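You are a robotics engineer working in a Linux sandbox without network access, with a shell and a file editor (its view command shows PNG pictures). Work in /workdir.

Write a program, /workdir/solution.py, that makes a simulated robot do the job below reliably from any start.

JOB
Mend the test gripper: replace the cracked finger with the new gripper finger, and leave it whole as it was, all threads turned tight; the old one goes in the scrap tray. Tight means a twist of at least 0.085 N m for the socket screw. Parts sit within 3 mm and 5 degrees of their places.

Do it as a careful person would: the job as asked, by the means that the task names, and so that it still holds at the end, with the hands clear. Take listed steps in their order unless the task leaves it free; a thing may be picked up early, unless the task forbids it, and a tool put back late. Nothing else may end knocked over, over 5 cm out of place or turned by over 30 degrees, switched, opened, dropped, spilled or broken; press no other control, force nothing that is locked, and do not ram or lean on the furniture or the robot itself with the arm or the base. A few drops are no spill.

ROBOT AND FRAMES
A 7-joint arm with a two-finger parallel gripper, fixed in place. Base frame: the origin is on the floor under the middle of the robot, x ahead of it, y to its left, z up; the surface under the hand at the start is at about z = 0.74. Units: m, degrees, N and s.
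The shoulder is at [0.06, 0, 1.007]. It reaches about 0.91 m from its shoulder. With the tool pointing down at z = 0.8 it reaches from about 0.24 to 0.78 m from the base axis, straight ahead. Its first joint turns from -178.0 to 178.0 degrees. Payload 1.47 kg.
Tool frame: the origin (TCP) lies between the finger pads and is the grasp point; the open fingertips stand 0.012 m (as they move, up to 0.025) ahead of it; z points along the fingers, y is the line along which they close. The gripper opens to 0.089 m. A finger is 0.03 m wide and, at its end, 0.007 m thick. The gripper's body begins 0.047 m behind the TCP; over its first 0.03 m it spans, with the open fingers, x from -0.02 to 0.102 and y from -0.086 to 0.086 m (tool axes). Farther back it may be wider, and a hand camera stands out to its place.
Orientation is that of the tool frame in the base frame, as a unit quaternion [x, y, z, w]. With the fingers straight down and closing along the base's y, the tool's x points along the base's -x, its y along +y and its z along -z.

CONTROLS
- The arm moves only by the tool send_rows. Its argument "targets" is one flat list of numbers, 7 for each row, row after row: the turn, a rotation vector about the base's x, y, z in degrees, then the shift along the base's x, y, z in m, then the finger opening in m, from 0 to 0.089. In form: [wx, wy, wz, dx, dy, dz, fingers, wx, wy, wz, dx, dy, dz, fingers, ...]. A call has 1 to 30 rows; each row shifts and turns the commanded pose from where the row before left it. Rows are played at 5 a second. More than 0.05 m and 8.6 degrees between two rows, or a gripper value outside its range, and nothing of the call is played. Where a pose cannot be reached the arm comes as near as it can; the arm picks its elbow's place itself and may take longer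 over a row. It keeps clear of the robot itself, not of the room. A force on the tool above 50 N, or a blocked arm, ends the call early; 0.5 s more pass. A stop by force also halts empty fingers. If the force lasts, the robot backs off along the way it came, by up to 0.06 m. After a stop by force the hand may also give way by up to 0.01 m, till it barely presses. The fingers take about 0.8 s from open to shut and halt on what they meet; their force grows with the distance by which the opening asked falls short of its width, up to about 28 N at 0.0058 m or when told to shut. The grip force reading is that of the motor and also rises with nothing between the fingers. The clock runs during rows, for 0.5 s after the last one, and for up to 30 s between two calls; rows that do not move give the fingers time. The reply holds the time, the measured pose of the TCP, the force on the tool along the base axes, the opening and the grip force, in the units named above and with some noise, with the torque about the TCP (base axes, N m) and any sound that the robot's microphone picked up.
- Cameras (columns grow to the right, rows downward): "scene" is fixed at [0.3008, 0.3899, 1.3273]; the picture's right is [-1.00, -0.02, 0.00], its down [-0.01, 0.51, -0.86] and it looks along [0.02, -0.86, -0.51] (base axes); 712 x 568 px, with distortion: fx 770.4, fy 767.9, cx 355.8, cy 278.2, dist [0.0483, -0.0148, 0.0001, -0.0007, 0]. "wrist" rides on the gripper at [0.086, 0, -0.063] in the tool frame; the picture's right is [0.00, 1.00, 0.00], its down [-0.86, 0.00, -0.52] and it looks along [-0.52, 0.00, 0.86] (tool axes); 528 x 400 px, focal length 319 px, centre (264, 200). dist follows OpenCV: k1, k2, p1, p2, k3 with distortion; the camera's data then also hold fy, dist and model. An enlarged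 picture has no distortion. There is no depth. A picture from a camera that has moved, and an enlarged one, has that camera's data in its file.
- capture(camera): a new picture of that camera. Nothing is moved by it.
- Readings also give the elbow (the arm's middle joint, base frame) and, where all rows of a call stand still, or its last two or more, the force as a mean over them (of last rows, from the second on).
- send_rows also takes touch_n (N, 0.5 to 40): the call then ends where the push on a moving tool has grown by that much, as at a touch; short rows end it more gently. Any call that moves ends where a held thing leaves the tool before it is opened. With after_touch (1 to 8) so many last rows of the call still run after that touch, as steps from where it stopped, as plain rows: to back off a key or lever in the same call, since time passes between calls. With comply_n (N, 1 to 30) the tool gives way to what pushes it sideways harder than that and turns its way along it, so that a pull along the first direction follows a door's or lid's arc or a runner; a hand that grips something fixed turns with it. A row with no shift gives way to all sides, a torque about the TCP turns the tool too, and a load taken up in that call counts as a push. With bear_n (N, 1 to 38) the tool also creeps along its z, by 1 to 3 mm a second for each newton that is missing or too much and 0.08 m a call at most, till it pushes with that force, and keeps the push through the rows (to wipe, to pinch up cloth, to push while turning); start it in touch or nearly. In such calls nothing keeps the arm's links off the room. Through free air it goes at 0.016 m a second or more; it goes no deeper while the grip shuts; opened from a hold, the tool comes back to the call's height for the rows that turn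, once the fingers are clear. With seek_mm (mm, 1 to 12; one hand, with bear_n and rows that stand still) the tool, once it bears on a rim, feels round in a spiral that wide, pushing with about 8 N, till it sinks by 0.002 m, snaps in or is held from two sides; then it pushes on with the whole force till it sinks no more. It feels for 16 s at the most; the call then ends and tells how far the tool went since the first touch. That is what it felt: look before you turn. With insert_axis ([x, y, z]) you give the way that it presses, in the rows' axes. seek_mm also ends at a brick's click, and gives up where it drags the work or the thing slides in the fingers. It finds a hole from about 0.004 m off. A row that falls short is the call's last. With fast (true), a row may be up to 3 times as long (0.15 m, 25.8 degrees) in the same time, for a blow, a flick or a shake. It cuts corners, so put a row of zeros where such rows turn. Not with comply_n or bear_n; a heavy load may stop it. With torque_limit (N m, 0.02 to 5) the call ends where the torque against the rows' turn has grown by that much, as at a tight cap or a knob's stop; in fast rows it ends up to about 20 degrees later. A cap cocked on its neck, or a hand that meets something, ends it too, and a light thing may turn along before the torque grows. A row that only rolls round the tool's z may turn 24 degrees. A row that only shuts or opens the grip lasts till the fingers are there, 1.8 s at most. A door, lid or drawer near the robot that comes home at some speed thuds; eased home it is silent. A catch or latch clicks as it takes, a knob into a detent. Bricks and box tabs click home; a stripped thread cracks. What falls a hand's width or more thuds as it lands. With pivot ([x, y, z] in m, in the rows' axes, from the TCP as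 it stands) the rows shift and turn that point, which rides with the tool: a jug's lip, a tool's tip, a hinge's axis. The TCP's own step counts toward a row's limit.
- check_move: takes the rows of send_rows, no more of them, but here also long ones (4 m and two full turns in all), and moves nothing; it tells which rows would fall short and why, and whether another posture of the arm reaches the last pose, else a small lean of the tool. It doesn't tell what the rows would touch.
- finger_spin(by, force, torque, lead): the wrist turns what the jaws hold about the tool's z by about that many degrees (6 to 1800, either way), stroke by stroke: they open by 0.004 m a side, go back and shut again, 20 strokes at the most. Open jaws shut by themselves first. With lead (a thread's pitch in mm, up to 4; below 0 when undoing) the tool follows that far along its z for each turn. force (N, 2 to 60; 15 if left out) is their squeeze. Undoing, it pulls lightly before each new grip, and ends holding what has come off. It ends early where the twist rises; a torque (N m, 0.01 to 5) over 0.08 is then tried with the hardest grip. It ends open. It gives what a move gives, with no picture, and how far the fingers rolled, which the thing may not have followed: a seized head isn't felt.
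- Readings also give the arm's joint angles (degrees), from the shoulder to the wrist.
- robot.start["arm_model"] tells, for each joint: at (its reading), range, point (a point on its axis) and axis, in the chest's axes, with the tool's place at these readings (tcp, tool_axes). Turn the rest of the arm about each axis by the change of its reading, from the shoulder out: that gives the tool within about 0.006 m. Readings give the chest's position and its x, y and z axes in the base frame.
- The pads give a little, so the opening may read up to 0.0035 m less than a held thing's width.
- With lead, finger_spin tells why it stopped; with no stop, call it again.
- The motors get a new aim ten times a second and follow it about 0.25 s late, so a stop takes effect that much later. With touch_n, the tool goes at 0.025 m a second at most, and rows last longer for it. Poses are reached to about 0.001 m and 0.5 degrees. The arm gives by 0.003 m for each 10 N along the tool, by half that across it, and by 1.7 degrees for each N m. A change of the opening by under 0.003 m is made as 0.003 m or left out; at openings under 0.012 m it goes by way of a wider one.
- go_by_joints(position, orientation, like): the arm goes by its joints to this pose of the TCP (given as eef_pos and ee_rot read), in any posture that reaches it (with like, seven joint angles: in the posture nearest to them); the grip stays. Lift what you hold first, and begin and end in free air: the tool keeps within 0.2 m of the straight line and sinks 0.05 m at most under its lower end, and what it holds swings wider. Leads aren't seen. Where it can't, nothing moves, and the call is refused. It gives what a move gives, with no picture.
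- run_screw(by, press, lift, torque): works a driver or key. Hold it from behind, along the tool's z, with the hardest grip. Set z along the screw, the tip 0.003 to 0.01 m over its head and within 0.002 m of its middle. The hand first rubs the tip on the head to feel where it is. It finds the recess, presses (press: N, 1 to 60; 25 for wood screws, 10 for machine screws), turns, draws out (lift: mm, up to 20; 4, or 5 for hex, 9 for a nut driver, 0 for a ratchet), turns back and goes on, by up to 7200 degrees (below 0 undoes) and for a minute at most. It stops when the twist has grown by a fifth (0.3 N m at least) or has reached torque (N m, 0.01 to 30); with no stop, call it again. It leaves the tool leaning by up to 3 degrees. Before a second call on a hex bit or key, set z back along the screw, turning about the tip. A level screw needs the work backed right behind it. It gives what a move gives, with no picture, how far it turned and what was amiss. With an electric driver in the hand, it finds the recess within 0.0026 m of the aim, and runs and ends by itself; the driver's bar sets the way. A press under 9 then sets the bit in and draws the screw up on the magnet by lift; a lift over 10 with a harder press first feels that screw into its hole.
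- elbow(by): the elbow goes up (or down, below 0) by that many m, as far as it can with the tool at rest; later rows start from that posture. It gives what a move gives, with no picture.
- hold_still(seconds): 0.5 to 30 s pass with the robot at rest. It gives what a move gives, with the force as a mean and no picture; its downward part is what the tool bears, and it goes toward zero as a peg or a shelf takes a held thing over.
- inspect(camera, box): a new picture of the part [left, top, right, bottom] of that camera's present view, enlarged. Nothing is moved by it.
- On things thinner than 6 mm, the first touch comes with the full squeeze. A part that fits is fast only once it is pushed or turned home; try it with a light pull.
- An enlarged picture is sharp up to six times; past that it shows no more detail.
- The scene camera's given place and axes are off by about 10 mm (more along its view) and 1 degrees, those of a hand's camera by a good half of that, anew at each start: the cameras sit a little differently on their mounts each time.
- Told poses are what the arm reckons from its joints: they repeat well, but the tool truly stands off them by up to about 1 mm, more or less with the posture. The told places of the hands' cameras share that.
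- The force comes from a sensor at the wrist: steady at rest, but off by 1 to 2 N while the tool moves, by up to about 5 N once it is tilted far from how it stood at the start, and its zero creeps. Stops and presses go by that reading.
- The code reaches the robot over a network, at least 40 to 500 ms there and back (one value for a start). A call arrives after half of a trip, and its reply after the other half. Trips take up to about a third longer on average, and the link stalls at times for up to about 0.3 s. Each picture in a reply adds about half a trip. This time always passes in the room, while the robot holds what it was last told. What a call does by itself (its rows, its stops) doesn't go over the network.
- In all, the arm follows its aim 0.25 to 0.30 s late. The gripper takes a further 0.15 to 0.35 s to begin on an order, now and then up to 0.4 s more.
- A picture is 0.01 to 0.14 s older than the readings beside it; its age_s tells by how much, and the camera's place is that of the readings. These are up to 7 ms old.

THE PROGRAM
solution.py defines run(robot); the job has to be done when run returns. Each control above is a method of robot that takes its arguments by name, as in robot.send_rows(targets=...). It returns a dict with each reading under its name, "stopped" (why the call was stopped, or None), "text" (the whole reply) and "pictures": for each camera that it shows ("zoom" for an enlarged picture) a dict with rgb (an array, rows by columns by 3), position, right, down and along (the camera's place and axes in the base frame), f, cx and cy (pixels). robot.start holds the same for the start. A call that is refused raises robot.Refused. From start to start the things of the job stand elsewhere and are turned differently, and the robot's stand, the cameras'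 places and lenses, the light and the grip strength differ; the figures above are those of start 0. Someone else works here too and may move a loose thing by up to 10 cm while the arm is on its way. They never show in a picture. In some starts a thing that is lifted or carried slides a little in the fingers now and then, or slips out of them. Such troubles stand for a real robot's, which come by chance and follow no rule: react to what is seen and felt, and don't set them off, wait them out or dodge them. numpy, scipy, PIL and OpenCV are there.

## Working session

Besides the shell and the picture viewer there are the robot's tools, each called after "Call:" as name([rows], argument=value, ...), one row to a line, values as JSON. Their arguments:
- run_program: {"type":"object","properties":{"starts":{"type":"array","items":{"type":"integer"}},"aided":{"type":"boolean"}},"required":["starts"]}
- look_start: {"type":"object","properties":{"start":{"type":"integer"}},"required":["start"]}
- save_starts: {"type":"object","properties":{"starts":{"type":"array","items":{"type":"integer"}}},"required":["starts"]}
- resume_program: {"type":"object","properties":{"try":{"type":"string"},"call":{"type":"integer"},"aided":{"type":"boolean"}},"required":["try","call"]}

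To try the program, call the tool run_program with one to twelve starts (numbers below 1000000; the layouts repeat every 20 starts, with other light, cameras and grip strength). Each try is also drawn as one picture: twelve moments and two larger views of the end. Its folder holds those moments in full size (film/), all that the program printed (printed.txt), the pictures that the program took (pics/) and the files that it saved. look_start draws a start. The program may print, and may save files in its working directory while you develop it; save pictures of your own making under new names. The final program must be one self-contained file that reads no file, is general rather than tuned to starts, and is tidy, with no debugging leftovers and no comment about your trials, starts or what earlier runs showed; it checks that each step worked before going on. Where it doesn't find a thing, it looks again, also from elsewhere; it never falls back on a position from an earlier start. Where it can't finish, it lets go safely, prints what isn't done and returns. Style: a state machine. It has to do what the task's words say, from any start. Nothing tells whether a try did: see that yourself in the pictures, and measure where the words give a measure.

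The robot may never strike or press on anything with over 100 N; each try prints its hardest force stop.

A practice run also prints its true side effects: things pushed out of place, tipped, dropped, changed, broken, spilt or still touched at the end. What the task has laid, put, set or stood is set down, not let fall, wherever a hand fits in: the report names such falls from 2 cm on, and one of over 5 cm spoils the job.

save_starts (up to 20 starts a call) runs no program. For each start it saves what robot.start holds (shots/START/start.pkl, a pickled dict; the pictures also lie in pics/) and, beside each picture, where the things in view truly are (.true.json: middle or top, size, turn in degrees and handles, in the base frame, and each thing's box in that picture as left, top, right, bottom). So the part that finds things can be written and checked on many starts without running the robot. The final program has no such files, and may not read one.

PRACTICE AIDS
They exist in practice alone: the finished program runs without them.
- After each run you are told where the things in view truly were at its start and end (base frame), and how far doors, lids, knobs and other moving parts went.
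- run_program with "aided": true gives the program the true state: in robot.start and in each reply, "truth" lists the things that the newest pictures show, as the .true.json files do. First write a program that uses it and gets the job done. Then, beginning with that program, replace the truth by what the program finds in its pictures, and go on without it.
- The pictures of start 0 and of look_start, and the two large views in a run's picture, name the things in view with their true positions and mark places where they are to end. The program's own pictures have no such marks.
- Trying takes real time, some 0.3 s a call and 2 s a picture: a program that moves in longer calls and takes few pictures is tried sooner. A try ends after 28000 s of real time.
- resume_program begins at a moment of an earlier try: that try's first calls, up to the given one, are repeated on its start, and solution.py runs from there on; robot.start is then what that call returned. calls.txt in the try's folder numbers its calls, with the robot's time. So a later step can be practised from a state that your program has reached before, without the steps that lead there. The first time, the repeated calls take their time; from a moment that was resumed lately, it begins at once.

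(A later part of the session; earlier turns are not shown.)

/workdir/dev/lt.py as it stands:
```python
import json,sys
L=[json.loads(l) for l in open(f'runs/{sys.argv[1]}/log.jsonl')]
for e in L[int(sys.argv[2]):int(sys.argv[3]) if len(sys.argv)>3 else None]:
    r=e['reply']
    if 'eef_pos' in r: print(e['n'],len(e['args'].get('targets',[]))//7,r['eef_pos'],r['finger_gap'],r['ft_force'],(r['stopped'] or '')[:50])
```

```bash
cd /workdir; sed -n 1,290p src/j_job.py
```

```text
# ---------------------------------------------------------------- the job

# Where the lettering is in the tool frame, and the tool's heading (from straight out) and pitch.
CALIBRATION_VIEWS = (((0.04, 0, 0.12), 0, 10), ((0.04, 0.06, 0.12), 0, 10), ((0.04, -0.06, 0.12), 0, 10),
                     ((0, 0, 0.11), 85, 25), ((0, 0, 0.10), 85, 0), ((0, 0, 0.05), 0, 0),
                     ((0, 0, 0.09), -85, 0), ((0.04, 0.02, 0.11), -85, 25))
FINGER_SLIDES = list(product((-0.003, 0, 0.003), (0, 0.004, 0.008), (0, -6, 6)))
SHORT = 0.0025      # the new finger is set down this far from the channel's end stop


class Job(Workplace):
    """The state machine. Each state is a method that returns the next one; plan picks it from how things stand."""

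    def run(self):
        state, troubles = self.find_gripper, Counter()
        for _ in range(400):
            name = state.__name__
            try:
                state = state()
                if name != "plan":
                    troubles[name] = self.misses = 0
            except (Trouble, self.robot.Refused) as trouble:
                print(f"{name}: {trouble}")
                if isinstance(trouble, Dropped):
                    self.note_drop()
                troubles[name] += 4 if isinstance(trouble, Bumped) else 1
                self.misses += 1
                state = None if troubles[name] > 9 else self.plan if self.old.pose else state
            if state is None:
                break
        self.clear_hand()
        print("\n".join(f"not done: {what}" for what in self.left_to_do()) or "done")

    def note_drop(self):
        thing = self.held
        thing.lose(self.held_pose().p)
        if thing.fall is SCREW_FALL:
            thing.place = "slipped"
        self.held = self.arm.held_width = None

    def plan(self):
        if self.held and self.misses % 5 == 4:
            return self.put_down
        if self.held is self.key:
            if self.arm.held_width == HANDLE_WIDTH and self.misses < 2 and self.screws_that_are("seated", "started"):
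                return self.undo if self.screws_that_are("seated") else self.tighten
            return self.stow_key
        if self.held:
            return {self.old: self.scrap_old, self.new: self.fit_new}.get(self.held, self.insert_screw)
        if self.first_that_is("slipped"):
            return self.empty_hand
        if abs(self.arm.upper_arm) > 45:
            return self.unwind
        if self.first_that_is("unknown"):
            return self.check_thing
        if self.first_that_is("astray"):
            return self.fetch_new if self.first_that_is("astray") is self.new else self.fetch_stray
        if self.new.place == "bench" and not self.handy(self.fitting(FINGER_WIDTH + PLAY, self.new), self.new.pose):
            return self.turn_new
        if self.screws_that_are("seated", "started"):
            return self.take_key
        if self.screws_that_are("free"):
            return self.take_screw
        if self.old.place == "channel":
            return self.take_old
        return self.take_new if self.new.place == "bench" else self.finish

    def first_that_is(self, place):
        return first(self.things, lambda thing: thing.place == place)

    def left_to_do(self):
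        goals = [(self.old, "tray", "is not in the scrap tray"), (self.new, "channel", "is not fitted"),
                 *((screw, "tight", "is not tight in the new finger") for screw in self.screws.values()),
                 (self.key, "block", "is not back in its block")]
        return [f"{thing.name} {words}" for thing, place, words in goals if thing.place != place]

    def unwind(self):
        high = Pose(self.frame(-0.03, -0.03, 0.25), tool_down(self.frame.yaw))
        self.spread(OPEN)
        self.arm.shift(max(0.0, high.p[2] - self.arm.pose.p[2]) * UP + (high.p - self.arm.pose.p) * [0.4, 0.4, 0])
        self.arm.unwind(high)
        return self.plan

    # ---- getting to know the bench

    def find_gripper(self):
        scene = View(self.robot.capture(camera="scene")["pictures"]["scene"])
        rough, score = search([scene], GRIPPER_MARKS, [0.3, 0], 0.8, 0.012)
        if score < 0.35:
            self.arm.unwind(Pose(turn(UP, 25) @ self.arm.pose.p, tool_down(self.arm.bearing(self.arm.pose.p) + 25)))
            raise Trouble("the test gripper is not to be seen")
        self.arm.unwind(Pose(rough(-0.05, 0, 0.34), tool_down(rough.yaw)))
        self.arm.move(Pose(rough(-0.05, 0, 0.31), tool_down(rough.yaw, 28)))
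        self.gripper.pose, score = search([self.look()], GRIPPER_MARKS, rough.p, 0.15, 0.006)
        if score < 0.45:
            raise Trouble("the test gripper is not where it seemed")
        self.leaflet.pose = self.frame
        return self.calibrate

    def calibrate(self):
        """Works out how the hand's camera sits, from views of the lettering on the test gripper."""
        lettering, views = Pose(self.frame(0.052, 0.034, 0.052), self.frame.R), []
        for ahead, yaw, pitch in CALIBRATION_VIEWS:
            self.travel(holding(lettering.p, ahead, self.arm.bearing(lettering.p) + yaw, pitch))
            views.append(self.look())
        self.eye.error, lettering, misfit = fit_mount(views, lettering)
        self.gripper.pose = Pose.flat(lettering(-0.052, -0.034, 0) * [1, 1, 0] + BENCH * UP, self.frame.yaw)
        if misfit > 0.0008:
            raise Trouble("the views of the lettering do not agree")
        return self.survey

    def survey(self):
        self.earlier = views = self.overview()
        plate, share = self.fit_flat(views, self.gripper.shape, self.frame, 0.005)
        if share < 0.4:
            raise Trouble("the test gripper's plate cannot be made out")
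        self.gripper.pose = Pose(self.frame.p, plate.R)
        for thing in (self.tray, self.block, self.new):
            self.find(thing, views)
        self.see_leaflet(views)
        hops = box((-0.003, 0, 0.003), (-0.003, 0, 0.003), [0])
        from_each_side = np.mean([[self.fit_screw(x, [view], hops, 2, 0.002).p for x in HOLES]
                                  for view in self.screw_views()], axis=1)
        middle = from_each_side.mean(0)
        self.eye.error[3:] += (middle - from_each_side[-1]) @ self.eye.pose.R
        self.gripper.pose = Pose([*middle[:2], BENCH], self.frame.R)
        self.old.pose = self.seat
        for x, screw in self.screws.items():
            screw.pose = self.screw_seat(x)
        return self.plan

    def screw_seat(self, x):
        return Pose(self.frame(x, 0, SEAT - SCREW_LENGTH - BENCH), self.frame.R)

    def screw_views(self):
        """Close views of the screws in the test gripper, from either side."""
        middle, views = self.frame(0, 0, SEAT - BENCH), []
        for side in self.arm.sides():
            self.travel(holding(middle, (0, 0, 0.13), self.frame.yaw + 90 * side))
            views.append(self.look(middle, 0.06))
        return views

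    def fit_screw(self, x, views, hops, axes, reach):
        """Fits a screw's head along the first two or all three axes, starting from some places near its seat."""
        places = [lambda d, hop=hop: self.screw_seat(x).shifted(hop + d @ np.eye(axes, 3)) for hop in hops]
        pose, share = fit_best(views, screw_shape()[:1], places, axes, reach)
        if share < 0.5:
            if self.old.pose:
                self.screws[x].lose()
            raise Trouble(f"{self.screws[x].name} cannot be made out")
        return pose

    def measure_screws(self):
        """Finds where the screws in the test gripper are; gives how far each stands above its seat."""
        views, present = self.screw_views(), self.screws_that_are("seated", "free", "started", "tight")
        for x in present:
            self.screws[x].pose = self.fit_screw(x, views, box([0], [0], np.linspace(0, FREE, 5)), 3, 0.0012)
        return {x: self.screws[x].pose.p[2] - self.screw_seat(x).p[2] for x in present}

    # ---- the key

    def tipped(self, pose, hold, fits):
        """An upright pose of the key, tipped towards the robot by as little as lets a hold reach it, or None."""
        axis = turn(UP, self.arm.bearing(pose.p) - 90)[:, 0]
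        poses = (Pose(pose.p, turn(axis, tilt) @ pose.R) for tilt in range(0, 13, 2))
        return first(poses, lambda pose: fits(pose * hold.inverse()))

    def stow_pose(self, hold):
        """An upright pose of the key in its block that a hold reaches, or None.

        Held by the handle, the key goes in as it stood; held by the shaft, as nearly so as the arm allows.
        """
        def swing(pose):
            return abs(wrap((pose * hold.inverse()).yaw - self.arm.bearing(rest.p)) + self.arm.wrist)

        def possible(pose):
            return (all(self.tipped(pose.shifted(z * UP), hold, fits) for z in (0.002, 0.016, 0.037, 0.045))
                    and first(handle_grips(pose, 0), lambda grip: fits(grip, grip.shifted(0.04 * UP))))

        fits, rest = self.fitting(HANDLE_WIDTH + PLAY, self.key), self.key_at_rest()
        skews = [0] if abs(hold.R[1, 1]) > 0.7 else sorted(range(90, -91, -15), key=abs)
        poses = [pose for skew in skews
                 for pose in sorted((Pose.flat(rest.p, rest.yaw + skew + flip) for flip in (0, 180)), key=swing)]
        return first(poses, possible)

    def take_key(self):
        def grip():
            fits, grips = self.fitting(HANDLE_WIDTH + PLAY, self.key), handle_grips(self.key.pose, self.frame.yaw)
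            return sure(first(grips, lambda pose: fits(pose, pose.shifted(0.05 * UP))))

        if self.screws_that_are("started") or any(screw.fumbles for screw in self.screws.values()):
            self.measure_screws()
        self.spread(OPEN)
        self.travel(grip().shifted(0.05 * UP))
        self.confirm(self.block, (0, 0, BLOCK_TOP), 0.15)
        self.see_standing_key(self.key_at_rest().p, BLOCK_TOP - KEY_REST)
        self.take(self.key, grip(), HANDLE_WIDTH)
        self.arm.shift(self.key.pose.R[:, 2] * 0.036, step=0.01)
        return self.plan

    def undo(self):
        return self.drive(UNDO, Driver.undo, "seated", "free")

    def tighten(self):
        return self.drive(DO_UP, Driver.do_up, "started", "tight")

    def drive(self, sense, run_through, before, after):
        driver = Driver(self, self.screws[self.screws_that_are(before)[0]], sense)
        driver.enter()
        if run_through(driver):
            driver.screw.place = after
        self.see_key_lean()
        self.arm.shift(0.015 * UP, step=0.005)
        return self.plan

    def stow_key(self):
        def over(height):
            return sure(self.tipped(rest.shifted(height * UP), self.hold, fits))

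        depth, by_handle = BLOCK_TOP - KEY_REST, self.arm.held_width == HANDLE_WIDTH
        rest, fits = sure(self.stow_pose(self.hold)), self.fitting(HANDLE_WIDTH + PLAY, self.key)
        if by_handle:
            self.travel(self.tool_for(over(0.045).shifted(-0.016 * self.block.pose.R[:, 0])))
            self.confirm(self.block, (0, 0, BLOCK_TOP), 0.15)
            self.see_held_key()
            rest = Pose(self.key_at_rest().p, rest.R)
        mouth = over(depth + HOVER).shifted(-HOVER * UP)
        self.travel(self.tool_for(mouth.shifted(HOVER * UP)))
        if not self.sink(mouth, 0.007, 7 if by_handle else 19):
            self.arm.shift(0.012 * UP)
            if not by_handle:
                self.put_down()
            raise Trouble("the key did not go into its block")
        aside = (self.held_pose().p - mouth.p) * [1, 1, 0]
        self.arm.move(*(self.tool_for(over(z).shifted(aside)) for z in (0.016, 0.002)), step=0.003, touch=5)
        self.release(rest)
        return self.plan

    # ---- the screws

    def take_screw(self):
        self.glance()
        for x, rise in self.measure_screws().items():
            if rise < FREE * 0.3:
                self.screws[x].place = "seated"
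                raise Trouble(f"{self.screws[x].name} is still in its thread")
        x = self.screws_that_are("free")[0]
        screw = self.screws[x]
        self.take(screw, screw_grip(self.seat, x).shifted((screw.pose.p - self.seat(x, 0, 0)) * [1, 1, 0]), HEAD_WIDTH)
        self.lift(0.016, "seated")
        return self.plan

    def hole_of(self, screw):
        return first(self.screws, lambda x: self.screws[x] is screw)

    def mouth_for(self, screw, hold):
        """The pose in which a screw enters its hole in the new finger from a hold, or None."""
        upright = hold.R[2, 2] < -0.999
        fits = self.fitting(HEAD_WIDTH, screw, *[self.new] * int(upright), room=ROOM / 2)
        ahead = self.new.pose.yaw - hold.inverse().yaw
        poses = [Pose.flat(self.new.pose(self.hole_of(screw), 0, TANG), ahead + skew)
                 for skew in ((0, 180) if upright else sorted(range(-180, 180, 15), key=abs))]
        return first(poses, lambda pose: fits(*(pose.shifted(z * UP) * hold.inverse() for z in (-0.007, 0.03))))

    def insert_screw(self):
        screw, upright = self.held, self.hold.R[2, 2] < -0.999
        mouth = sure(self.mouth_for(screw, self.hold))
        aside = [self.tool_for(mouth.shifted(self.new.pose.R @ [-0.005, y, z]))
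                 for z, y in product((0.024, 0.04), (-0.025, 0.025))]
        self.travel(first(aside, self.fitting(HEAD_WIDTH)) or aside[-1])
        self.confirm(self.new, (-0.02, 0, TANG), 0.13)
        self.see_held_screw(0.001 if upright and not self.misses else 0.008)
        mouth = sure(self.mouth_for(screw, self.hold))
        self.travel(self.tool_for(mouth.shifted((HOVER + 0.011) * UP)))
        if not self.sink(mouth, TANG, 7 if upright else 13):
            self.arm.shift(0.012 * UP)
            raise Trouble(f"{screw.name} did not go into the new finger")
        self.confirm(self.new, (-0.02, 0, TANG), 0.13, measure=False)
        self.release(mouth.shifted(-TANG * UP))
        return self.plan

    def see_held_screw(self, play):
        """Measures the held screw. One camera cannot tell an offset from a slide; beyond `play` it is a slide."""
        view = self.eye.look(self.held_pose().p, 0.04)
        offsets = [(x, 0, 0) for x in (0, -0.003, 0.003, -0.006, 0.006) if abs(x) < play + 0.003]
        seen = self.fit_held([view], self.slid(offsets), (0.05, 20), 0.003)
        eye = self.arm.pose.local(view.pose.p)
        share = (np.clip(seen.p[0], self.hold.p[0] - play, self.hold.p[0] + play) - eye[0]) / (seen.p - eye)[0]
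        self.hold = Pose((eye + share * (seen.p - eye)) * [1, 0, 1], self.hold.R)
```

```bash
cd /workdir; sed -n 290,570p src/j_job.py
```

```text
        self.hold = Pose((eye + share * (seen.p - eye)) * [1, 0, 1], self.hold.R)

    # ---- the fingers

    def take_old(self):
        self.glance()
        self.take(self.old, finger_grip(self.seat), FINGER_WIDTH)
        self.lift(0.015)
        return self.plan

    def tray_pose(self, hold):
        """A pose of the cracked finger in the tray that a hold reaches, or None."""
        fits = self.fitting(FINGER_WIDTH + PLAY, self.tray)
        yaw = self.frame.yaw + wrap(self.tray.pose.yaw - self.frame.yaw, 180)
        poses = [self.old.lying(self.tray.pose(0, 0, 0.003), yaw + flip, roll)
                 for roll, flip in product((0, 90, 180, 270), (0, 180))]
        poses.sort(key=lambda pose: abs(wrap((pose * hold.inverse()).yaw - self.frame.yaw)))
        return first(poses, lambda pose: abs((pose * hold.inverse()).R[2, 1]) < 0.3
                     and fits(*(pose.shifted(z * UP) * hold.inverse() for z in (0, 0.05))))

    def scrap_old(self):
        self.travel(self.tool_for(sure(self.tray_pose(self.hold)).shifted(0.045 * UP)))
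        self.confirm(self.tray, (0, 0, 0.02), 0.25)
        self.lay(sure(self.tray_pose(self.hold)))
        return self.plan

    @staticmethod
    def handy(fits, finger):
        """Whether the new finger, lying so, can be given its screws, by a leaning hand too, and be picked up."""
        grips = [finger_grip(finger), finger_grip(finger).shifted(0.06 * UP), *(screw_grip(finger, x) for x in HOLES)]
        leaning = ([holding(finger(x, 0, 0.023), (-0.011, 0, 0.021), finger.yaw + skew, -17) for x in HOLES]
                   for skew in (0, -30, 30, -60, 60))
        return standing(finger, 5) and fits(*grips) and any(fits(*poses) for poses in leaning)

    def turn_new(self):
        """Lays the new finger where it is handy."""
        grip, _, _ = sure(next(self.access(self.new)(finger_grips(self.new.pose)), None))
        self.travel(grip.shifted(0.05 * UP))
        self.confirm(self.new, (-0.03, 0, TANG), 0.17)
        fits = self.fitting(FINGER_WIDTH + PLAY, self.new)
        self.lay_anew(self.new, finger_grips(self.new.pose), partial(self.handy, fits))
        return self.plan

    def take_new(self):
        self.glance()
        self.travel(finger_grip(self.new.pose).shifted(0.06 * UP))
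        self.confirm(self.new, (-0.03, 0, TANG), 0.17)
        self.take(self.new, finger_grip(self.new.pose), FINGER_WIDTH)
        self.lift(0.015)
        return self.plan

    def fit_new(self):
        self.new.shape = finger_shape("blue", HOLES, hang=FREE)
        self.travel(self.tool_for(Pose(self.seat(-0.01, -0.05, 0.02), self.seat.R)))
        views = [self.eye.look(), self.eye.look(self.held_pose().p, 0.09)]
        hold = self.fit_held(views, self.slid(FINGER_SLIDES), (0.05, 0.05), 0.003)
        if np.abs(hold(self.new.corners) - self.hold(self.new.corners)).max() > 0.0025:
            self.hold = Pose(hold.p * [1, 0, 1], hold.R)
        above = Pose(self.seat(-SHORT, 0, FREE + HOVER), self.seat.R)
        self.travel(self.tool_for(above))
        self.settle(above)
        self.press_home()
        return self.plan

    def press_home(self):
        """Lowers the held new finger short of the end stop, works it into its channel, slides it home and lets go."""
        def press(force, sways):
            rows = [(np.zeros(3), self.seat.R[:, 1] * 0.0006 * sway) for sway in sways]
            self.arm.play(rows, bear_n=force, insert_axis=[0, 0, -1])

        self.arm.shift(-(FREE + HOVER + 0.006) * UP, step=0.003, touch=3)
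        press(5, np.repeat([1, -1, -1, 1, 1, -1], 3))
        press(10, [0] * 6)
        press(1, [0] * 8)
        if self.held_pose().p[2] > self.seat.p[2] + 0.012:
            self.arm.shift(0.01 * UP)
            raise Trouble("the new finger did not go into its channel")
        self.arm.shift(0.008 * self.seat.R[:, 0], step=0.001, touch=7)
        self.new.shape = finger_shape("blue", self.screws_that_are("new finger"))
        self.release(self.seat)

    # ---- checking what has been set down, and fetching what has fallen

    def check_thing(self):
        """Finds a thing that has left the hand, and names its place."""
        thing = self.first_that_is("unknown")
        self.locate(thing)
        name_place = {self.key: self.key_place, self.old: self.old_place, self.new: self.new_place}
        thing.place = name_place.get(thing, self.screw_place)(thing)
        return self.plan

    def key_place(self, key):
        rest = self.key_at_rest()
        skew = wrap(key.pose.yaw - rest.yaw, 180)
        if standing(key.pose, 15) and np.linalg.norm(key.pose.p - rest.p) < 0.015 and abs(skew) < 20:
            key.pose = Pose.flat(rest.p, rest.yaw + skew)
            return "block"
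        return "astray"

    def old_place(self, old):
        corners = self.tray.pose.local(old.pose(old.corners))
        return "tray" if np.all(np.abs(corners[:, :2]) < (0.078, 0.053)) and corners[:, 2].mean() < 0.025 else "astray"

    def new_place(self, new):
        """A finger that has been handled may have lost its screws, so those are checked next."""
        new.shape = finger_shape("blue")
        for x in self.screws_that_are("new finger"):
            self.screws[x].pose = new.pose * Pose.flat([x, 0, 0], 0)
            self.screws[x].lose()
        off_seat = new.pose(new.corners) - self.seat(new.corners)
        if np.abs(off_seat).max() < 0.0025 and off_seat[:, 2].max() < 0.0015:
            new.pose = self.seat
            return "channel"
        if standing(new.pose, 4) and new.pose.p[2] < BENCH + 0.0025:
            new.pose = Pose.flat([*new.pose.p[:2], BENCH], new.pose.yaw)
            return "bench"
        return "astray"

    def screw_place(self, screw):
        def inside(finger):
            head = finger.pose.local(screw.pose(0, 0, SCREW_LENGTH - HEAD / 2))
            upright = finger.pose.R[:, 2] @ screw.pose.R[:, 2] > 0.9
            return upright and np.hypot(head[0] - x, head[1]) < 0.006 and head[2] < TANG + SCREW_LENGTH - HEAD - 0.001

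        x = self.hole_of(screw)
        if self.old.place == "channel" and inside(self.old):
            return "free"
        if not inside(self.new):
            return "astray"
        if self.new.place == "channel":
            return "started"
        screw.pose, self.new.shape = None, finger_shape("blue", self.screws_that_are("new finger") + [x])
        return "new finger"

    def empty_hand(self):
        """A screw that has slipped may still lie on top of the shut pads, so they open close over a free spot."""
        screw = self.first_that_is("slipped")
        way_up, fits = self.way_up(screw), self.fitting(HEAD_WIDTH + SNUG, screw)
        spots = self.free_spots(screw, way_up)
        spots.sort(key=lambda spot: not way_up(screw.lying(*spot[:2], -spot[2])))
        tools = (holding(point, (0, 0, FINGERTIP), yaw + side) for point, yaw, _ in spots for side in (90, -90))
        tool = sure(first(tools, fits))
        self.travel(tool.shifted(0.015 * UP))
        self.arm.shift(-0.02 * UP, step=0.003, touch=3)
        self.arm.shift(0.002 * UP)
        self.arm.open(HEAD_WIDTH + 0.003)
        self.robot.hold_still(seconds=1.0)
        self.arm.open(HEAD_WIDTH + SNUG)
        self.arm.shift(0.03 * UP)
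        screw.lose(tool.p)
        return self.plan

    def way_up(self, thing):
        """Gives a function that finds for a stray thing's pose a grip from which it can go on to its place, or None."""
        grips, goal = {self.old: (finger_grips, self.tray_pose), self.key: (raising_key_grips, self.stow_pose)}.get(
            thing, (raising_screw_grips, partial(self.mouth_for, thing)))
        access = self.access(thing)
        return lambda pose: first(access(grips(pose)), lambda grip: goal(grip[0].inverse() * pose))

    def fetch_new(self):
        """Presses the new finger home if it is nearly in its channel, else lays it on the bench the right way up."""
        new, fits = self.new, self.fitting(FINGER_WIDTH + PLAY, self.new)
        askew = np.linalg.norm(turn_between(new.pose.R, self.seat.R))
        if np.linalg.norm(new.pose.p - self.seat.p) < 0.007 and askew < 15:
            self.take(new, finger_grip(self.seat).shifted(0.003 * UP), FINGER_WIDTH)
            lifted = self.arm.aim.shifted(0.004 * UP)
            self.arm.move(lifted, lifted.shifted(-(SHORT + 0.001) * self.seat.R[:, 0]))
            self.press_home()
        elif standing(new.pose, 135):
            self.lay_anew(new, finger_grips(new.pose), partial(self.handy, fits))
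        else:
            self.lay_anew(new, finger_grips(new.pose), lambda rest: standing(rest, 135) and fits(finger_grip(rest)))
        return self.plan

    def fetch_stray(self):
        """Picks up a thing that lies astray. If no grip on it is of use, it is first laid so that there is one."""
        thing = self.first_that_is("astray")
        if thing is self.key:
            self.face(self.block.pose(0, 0, BLOCK_TOP), self.arm.sides()[0])
            self.confirm(self.block, (0, 0, BLOCK_TOP), 0.15)
        if thing is not self.old and not standing(thing.pose, 45):
            thing.pose = levelled(thing.pose)
        way_up = self.way_up(thing)
        grip = way_up(thing.pose) if thing.fumbles < 2 else None
        if grip:
            self.take(thing, *grip)
            self.lift(0.015)
        else:
            thing.pose = thing.pose if thing is self.old else levelled(thing.pose)
            grips = {self.old: finger_grips, self.key: moving_key_grips}.get(thing, moving_screw_grips)
            self.lay_anew(thing, grips(thing.pose), way_up)
        return self.plan

    def lay_anew(self, thing, candidates, good):
        """Moves a thing to a free spot where it lies `good`. Each fumble passes over some of the grips."""
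        grips, spots = list(self.access(thing)(candidates)), self.free_spots(thing, good)
        skip = 3 * thing.fumbles % max(1, len(grips))
        for grip in grips[skip:] + grips[:skip]:
            poses = self.laying(thing, grip[0].inverse() * thing.pose, grip[1], spots)
            if poses:
                self.take(thing, *grip)
                self.lift(0.015)
                return self.lay(*poses)
        self.push_out(thing, candidates)
        raise Trouble(f"the hand could not get at {thing.name}")

    def strokes(self, thing, grips):
        """Strokes (start, way) of the shut fingertips that push a thing to where one of some grips gets at it."""
        def leads_out(way):
            return (all(skyline.headroom(corners + share * way) > -0.002 for share in shares[2:])
                    and self.on_bench(corners + 2 * way)
                    and any(access([(pose.shifted(0.7 * way), width) for pose, width in grips])))

        corners = np.maximum(thing.pose(thing.corners), [-np.inf, -np.inf, BENCH])
        skyline, access = Skyline(self.others(thing), 0), self.access(thing)
        top = corners[corners[:, 2] > corners[:, 2].max() - 0.0015].mean(0)
        fits, shares = self.fitting(SHUT, thing, room=ROOM / 2), np.linspace(0, 1, 9)
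        ways = [length * turn(UP, yaw)[:, 0] for length, yaw in product((0.03, 0.06), range(0, 360, 15))]
        heights = [z for z in BENCH + np.array([0.002, 0.007, 0.016]) if z < top[2] - 0.0015]
        for z, way in product(heights, filter(leads_out, ways)):
            back = (((top - corners) @ unit(way)).max() + 0.01) * unit(way)
            way = back + way - 0.012 * unit(way)
            tools = (holding([*(top - back)[:2], z], (x, 0, FINGERTIP), heading(way) + side)
                     for x, side in product((0, -0.012, 0.012), (90, -90)))
            start = first(tools, lambda tool: fits(*(tool.shifted(share * way) for share in shares)))
            if start:
                yield start, way

    def push_out(self, thing, grips):
        """Pushes a thing into the open, if there is a way. Each fumble passes over some of the strokes."""
        strokes = list(islice(self.strokes(thing, grips), 8))
        if strokes:
            start, way = strokes[3 * thing.fumbles % len(strokes)]
            thing.fumbles += 1
            self.spread(SHUT)
            self.travel(start.shifted(0.025 * UP))
            self.arm.settle(start.shifted(0.02 * UP))
            self.arm.move(start, step=0.003, touch=3)
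            self.arm.shift(way, step=0.003, touch=8)
            self.arm.shift(0.025 * UP)
            thing.lose(start.p + way)

    def put_down(self):
        """Lays the held thing on a free spot, from where it can be taken in a new hold."""
        if self.held.fall is SCREW_FALL:
            self.hold = levelled(self.hold, up=[1, 0, 0])
        self.lay(*sure(self.laying(self.held, self.hold, self.arm.held_width, self.free_spots(self.held))))
        return self.plan

    # ---- the end

    def finish(self):
        for x, rise in self.measure_screws().items():
            if rise > 0.0012:
                self.screws[x].place = "started"
                raise Trouble(f"{self.screws[x].name} is not down on its seat")

    def clear_hand(self):
        """Sets down whatever the hand still holds, and raises it."""
        try:
            if self.held:
                self.put_down()
            self.arm.shift(0.03 * UP)
            if self.frame:
                self.travel(Pose(self.frame(-0.08, 0, 0.28), tool_down(self.frame.yaw)))
        except (Trouble, self.robot.Refused) as trouble:
            print(f"clear_hand: {trouble}")
            if self.held and not isinstance(trouble, Dropped):
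                self.arm.shift(-0.2 * UP, step=0.005, touch=3)
                self.release(self.held_pose())


def run(robot):
    Job(robot).run()
```

```bash
cd /workdir; export OMP_NUM_THREADS=1; cat runs/041_start156/printed.txt | head -30; cat runs/041_start156/notes.txt | tail -80 | cut -c1-200; python3 dev/lt.py 041_start156 395 445 | cut -c1-220
```

```text
undo: it slipped out of the fingers
insert_screw: it slipped out of the fingers
tighten: the key did not go into the front screw
tighten: the key did not go into the front screw
tighten: the key did not go into the front screw
tighten: the key did not go into the front screw
tighten: the key did not go into the front screw
tighten: the key did not go into the front screw
tighten: it slipped out of the fingers
tighten: the key did not go into the front screw
tighten: the key did not go into the front screw
tighten: the key did not go into the front screw
not done: the front screw is not tight in the new finger
not done: the rear screw is not tight in the new finger
not done: the hex key is not back in its block
t 1717.2 calls 824
[624 t1290] TIGHTEN
[627 t1294]    fit_held [1.2, -0.8, 99.9] was [0.4, -1.2, 99.6] lean [-0.7, -0.0] q0.90 
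[629 t1300]    gauge_key [1.4, -0.8, 99.5]
[631 t1301]    aim [-13.0, 0.1, 47.9] q0.83
[638 t1312]    swing -75 stiff False tip [-0.0, -0.3, 1.5] F[-0.5, -0.5, 1.8]
[639 t1313] !! Trouble the key did not go into the front screw q0.83 s0.75
[639 t1313] STOW_KEY
[641 t1317]    confirm the key's block [82.7, -162.0, 0.0] y-95.4 q0.96
[643 t1317]    fit_held [0.6, -0.5, 99.6] was [1.4, -0.8, 99.5] lean [-0.4, -0.1] q0.94 
[647 t1325]    probe -7.9
[650 t1330] CHECK_THING
[655 t1340]    locate the hex key mid [80.5, -190.7, 56.6] up [-0.01, 0.03, 1.0] y-5.4 q0.97
[655 t1340]    key_place block
[655 t1340] TAKE_KEY
[659 t1351]    measure_screws [[-0.2, 0.3, 4.2], [-0.2, 0.3, 4.2]]  yaw 0.11
[661 t1356]    confirm the key's block [82.3, -162.5, 0.0] y-95.7 q0.92
[662 t1356]    see_standing_key lean [1.3, -1.8] s0.75 q0.91 true tilt None
[667 t1365]    take the hex key hold [-0.3, -0.0, 93.0] [0.1, 0.0] pitch 2 
[668 t1367] TIGHTEN
[669 t1372]    heard: thud
[669 t1372] !! Dropped it slipped out of the fingers q0.91 s0.75
[669 t1372] CHECK_THING
[674 t1383]    spot the hex key [-120.9, -205.9, 6.0] y166 n51
[678 t1401]    locate the hex key mid [-127.8, -243.6, 9.0] up [0.01, 1.0, -0.04] y167.8 q0.90
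[678 t1401]    key_place astray
[678 t1401] FETCH_STRAY
[680 t1408]    confirm the key's block [82.3, -162.7, 0.0] y-95.5 q1.00
[687 t1450]    take the hex key hold [-49.8, -0.0, 17.1] [57.2, 0.0] pitch 0 
[692 t1461]    lay [-191.0, -230.0, 8.0] y-90
[692 t1461] CHECK_THING
[697 t1471]    locate the hex key mid [-139.5, -230.8, 7.8] up [0.0, -1.0, 0.01] y-89.7 q0.98
[697 t1471]    key_place astray
[697 t1471] FETCH_STRAY
[699 t1474]    confirm the key's block [82.3, -162.7, 0.0] y-95.4 q1.00
[706 t1490]    take the hex key hold [28.1, 0.0, 58.2] [-40.0, -0.0] pitch 45 
[707 t1491] STOW_KEY
[713 t1509]    probe -8.7
[716 t1515] CHECK_THING
[721 t1526]    locate the hex key mid [79.0, -190.6, 56.0] up [0.01, -0.06, 1.0] y174.8 q0.96
[721 t1526]    key_place block
[721 t1526] TAKE_KEY
[725 t1537]    measure_screws [[0.0, 0.1, 4.4], [-0.1, -0.1, 4.0]]  yaw 0.11
[727 t1542]    confirm the key's block [82.2, -162.1, 0.0] y-95.8 q0.88
[728 t1542]    see_standing_key lean [0.2, -3.3] s0.25 q0.97 true tilt None
[733 t1552]    take the hex key hold [0.2, -0.0, 93.1] [-0.1, 0.0] pitch 3 
[734 t1554] TIGHTEN
[737 t1559]    fit_held [0.2, -1.0, 96.1] was [0.2, 0.0, 95.8] lean [-0.1, -0.0] q0.95 
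[739 t1565]    gauge_key [0.2, -1.0, 96.0]
[741 t1566]    aim [-13.4, 0.2, 48.4] q0.78
[744 t1573]    swing -75 stiff False tip [-0.4, 0.5, 1.3] F[-0.7, 0.2, 2.3]
[745 t1574] !! Trouble the key did not go into the front screw q0.78 s0.25
[745 t1574] TIGHTEN
[748 t1577]    fit_held [0.6, -0.5, 101.5] was [0.2, -1.0, 101.3] lean [-0.4, -0.1] q0.93 
[750 t1583]    gauge_key [1.2, -0.5, 100.2]
[752 t1585]    aim [-13.4, 0.1, 48.4] q0.84
[755 t1592]    swing -75 stiff False tip [-0.2, 0.2, 1.2] F[-0.7, 0.0, 2.0]
[756 t1593] !! Trouble the key did not go into the front screw q0.84 s0.25
[756 t1593] STOW_KEY
[758 t1596]    confirm the key's block [82.3, -162.2, 0.0] y-95.6 q0.97
[760 t1596]    fit_held [0.4, -0.4, 100.3] was [1.2, -0.5, 100.2] lean [-0.1, -0.1] q0.94 
[767 t1608]    probe -8.7
[770 t1613] CHECK_THING
[775 t1623]    locate the hex key mid [80.0, -189.4, 55.9] up [0.0, -0.0, 1.0] y-6.0 q0.96
[775 t1623]    key_place block
[775 t1623] TAKE_KEY
[779 t1634]    measure_screws [[-0.2, 0.3, 4.3], [-0.3, 0.2, 4.3]]  yaw 0.11
[781 t1638]    confirm the key's block [82.2, -163.3, 0.0] y-95.6 q0.90
[782 t1638]    see_standing_key lean [0.6, 0.0] s0.25 q0.99 true tilt None
[790 t1651]    take the hex key hold [0.6, 0.0, 93.3] [-0.4, -0.0] pitch 1 
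[791 t1653] TIGHTEN
[794 t1658]    fit_held [1.5, -0.4, 93.5] was [0.6, 0.0, 93.3] lean [-0.9, -0.0] q0.91 
[796 t1664]    gauge_key [1.5, -0.4, 93.5]
[798 t1666]    aim [-13.3, 0.2, 48.3] q0.85
[801 t1672]    swing -75 stiff False tip [-0.0, -0.6, -0.1] F[-0.6, 0.4, 1.6]
[808 t1684]    swing -75 stiff False tip [1.5, -0.2, 0.7] F[-0.6, 0.2, 1.7]
[817 t1699]    swing -75 stiff False tip [0.2, 0.7, 1.1] F[0.8, 1.7, 3.0]
[818 t1700] !! Trouble the key did not go into the front screw q0.85 s0.25
[818 t1700] CLEAR_HAND
[818 t1700] PUT_DOWN
[822 t1710]    lay [-126.2, -110.0, 2.3] y90
398 5 [0.4324, -0.1644, 0.8159] 0.02 [0.0, -1.0, 0.7] 
399 1 [0.4324, -0.1645, 0.8156] 0.02 [0.0, -1.0, 0.7] 
400 8 [0.4331, -0.1637, 0.8005] 0.02 [-0.1, -0.7, 2.5] stopped in row 7: the force on the tool changed by
401 18 [0.4331, -0.164, 0.8005] 0.02 [0.9, 0.0, 2.2] 
402 6 [0.4332, -0.164, 0.8005] 0.02 [-1.8, 0.5, 7.5] 
403 8 [0.4332, -0.1641, 0.8023] 0.02 [0.3, -0.8, 0.9] 
404 8 [0.4343, -0.1642, 0.8021] 0.02 [-1.0, -0.8, 1.9] stopped in row 5: the force on the tool changed by
405 1 [0.4345, -0.1642, 0.8022] 0.0272 [0.0, -1.0, 1.7] 
406 3 [0.4341, -0.1644, 0.8531] 0.0272 [0.1, -1.0, 1.7] 
407 1 [0.4342, -0.1645, 0.8528] 0.0888 [0.0, -1.0, 1.7] 
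408 7 [0.4333, -0.1702, 0.9072] 0.0888 [-0.2, -0.8, 1.7] 
410 19 [0.4397, -0.155, 0.9072] 0.0888 [-0.1, -1.1, 1.8] 
412 4 [0.4613, -0.1538, 0.9134] 0.0888 [-0.3, -1.0, 1.8] 
414 19 [0.4543, -0.1701, 0.9136] 0.0888 [-0.1, -0.9, 1.7] 
416 4 [0.4812, -0.1696, 0.9134] 0.0888 [-0.1, -0.8, 1.5] 
418 19 [0.4858, -0.1544, 0.9139] 0.0888 [-0.3, -1.1, 1.7] 
420 4 [0.4751, -0.1642, 0.9138] 0.0888 [-0.1, -0.8, 1.8] 
422 27 [0.4754, -0.1644, 0.9139] 0.0888 [-0.4, -0.8, 2.0] 
424 15 [0.5567, -0.3531, 0.8883] 0.0888 [-0.3, -1.0, 1.7] 
425 0 [0.557, -0.3528, 0.8888] 0.0888 [-0.3, -0.9, 1.9] 
428 1 [0.557, -0.3529, 0.8892] 0.0312 [-0.2, -1.1, 1.8] 
429 3 [0.557, -0.352, 0.8796] 0.0312 [-0.3, -0.9, 1.9] 
430 2 [0.5572, -0.3526, 0.8587] 0.0312 [-0.2, -1.0, 1.9] 
431 5 [0.557, -0.3527, 0.8384] 0.0312 [0.0, -1.0, 2.0] 
432 1 [0.5571, -0.3527, 0.8386] 0.0156 [-0.1, -1.1, 1.8] 
433 4 [0.557, -0.3517, 0.8748] 0.0156 [-0.3, -1.0, 1.1] 
434 20 [0.4529, -0.2028, 0.9001] 0.0156 [-0.1, -1.0, 1.3] 
437 5 [0.4762, -0.1641, 0.892] 0.0156 [-0.3, -1.2, 1.5] 
438 12 [0.4765, -0.164, 0.8706] 0.0156 [-0.1, -0.8, 2.2] stopped in row 10: the force on the tool changed b
439 4 [0.4628, -0.1636, 0.8916] 0.0156 [-0.2, -1.0, 1.3] 
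441 1 [0.463, -0.1639, 0.8892] 0.0156 [-0.2, -0.8, 1.3] 
442 4 [0.4632, -0.1641, 0.8868] 0.0156 [-0.2, -0.7, 1.4] 
443 10 [0.4628, -0.1637, 0.8805] 0.0156 [-0.1, -0.8, 1.6] 
444 1 [0.4621, -0.1635, 0.8928] 0.0156 [-0.3, -0.8, 1.3] 
445 13 [0.4634, -0.1645, 0.8916] 0.0156 [-0.2, -1.0, 1.3] 
```

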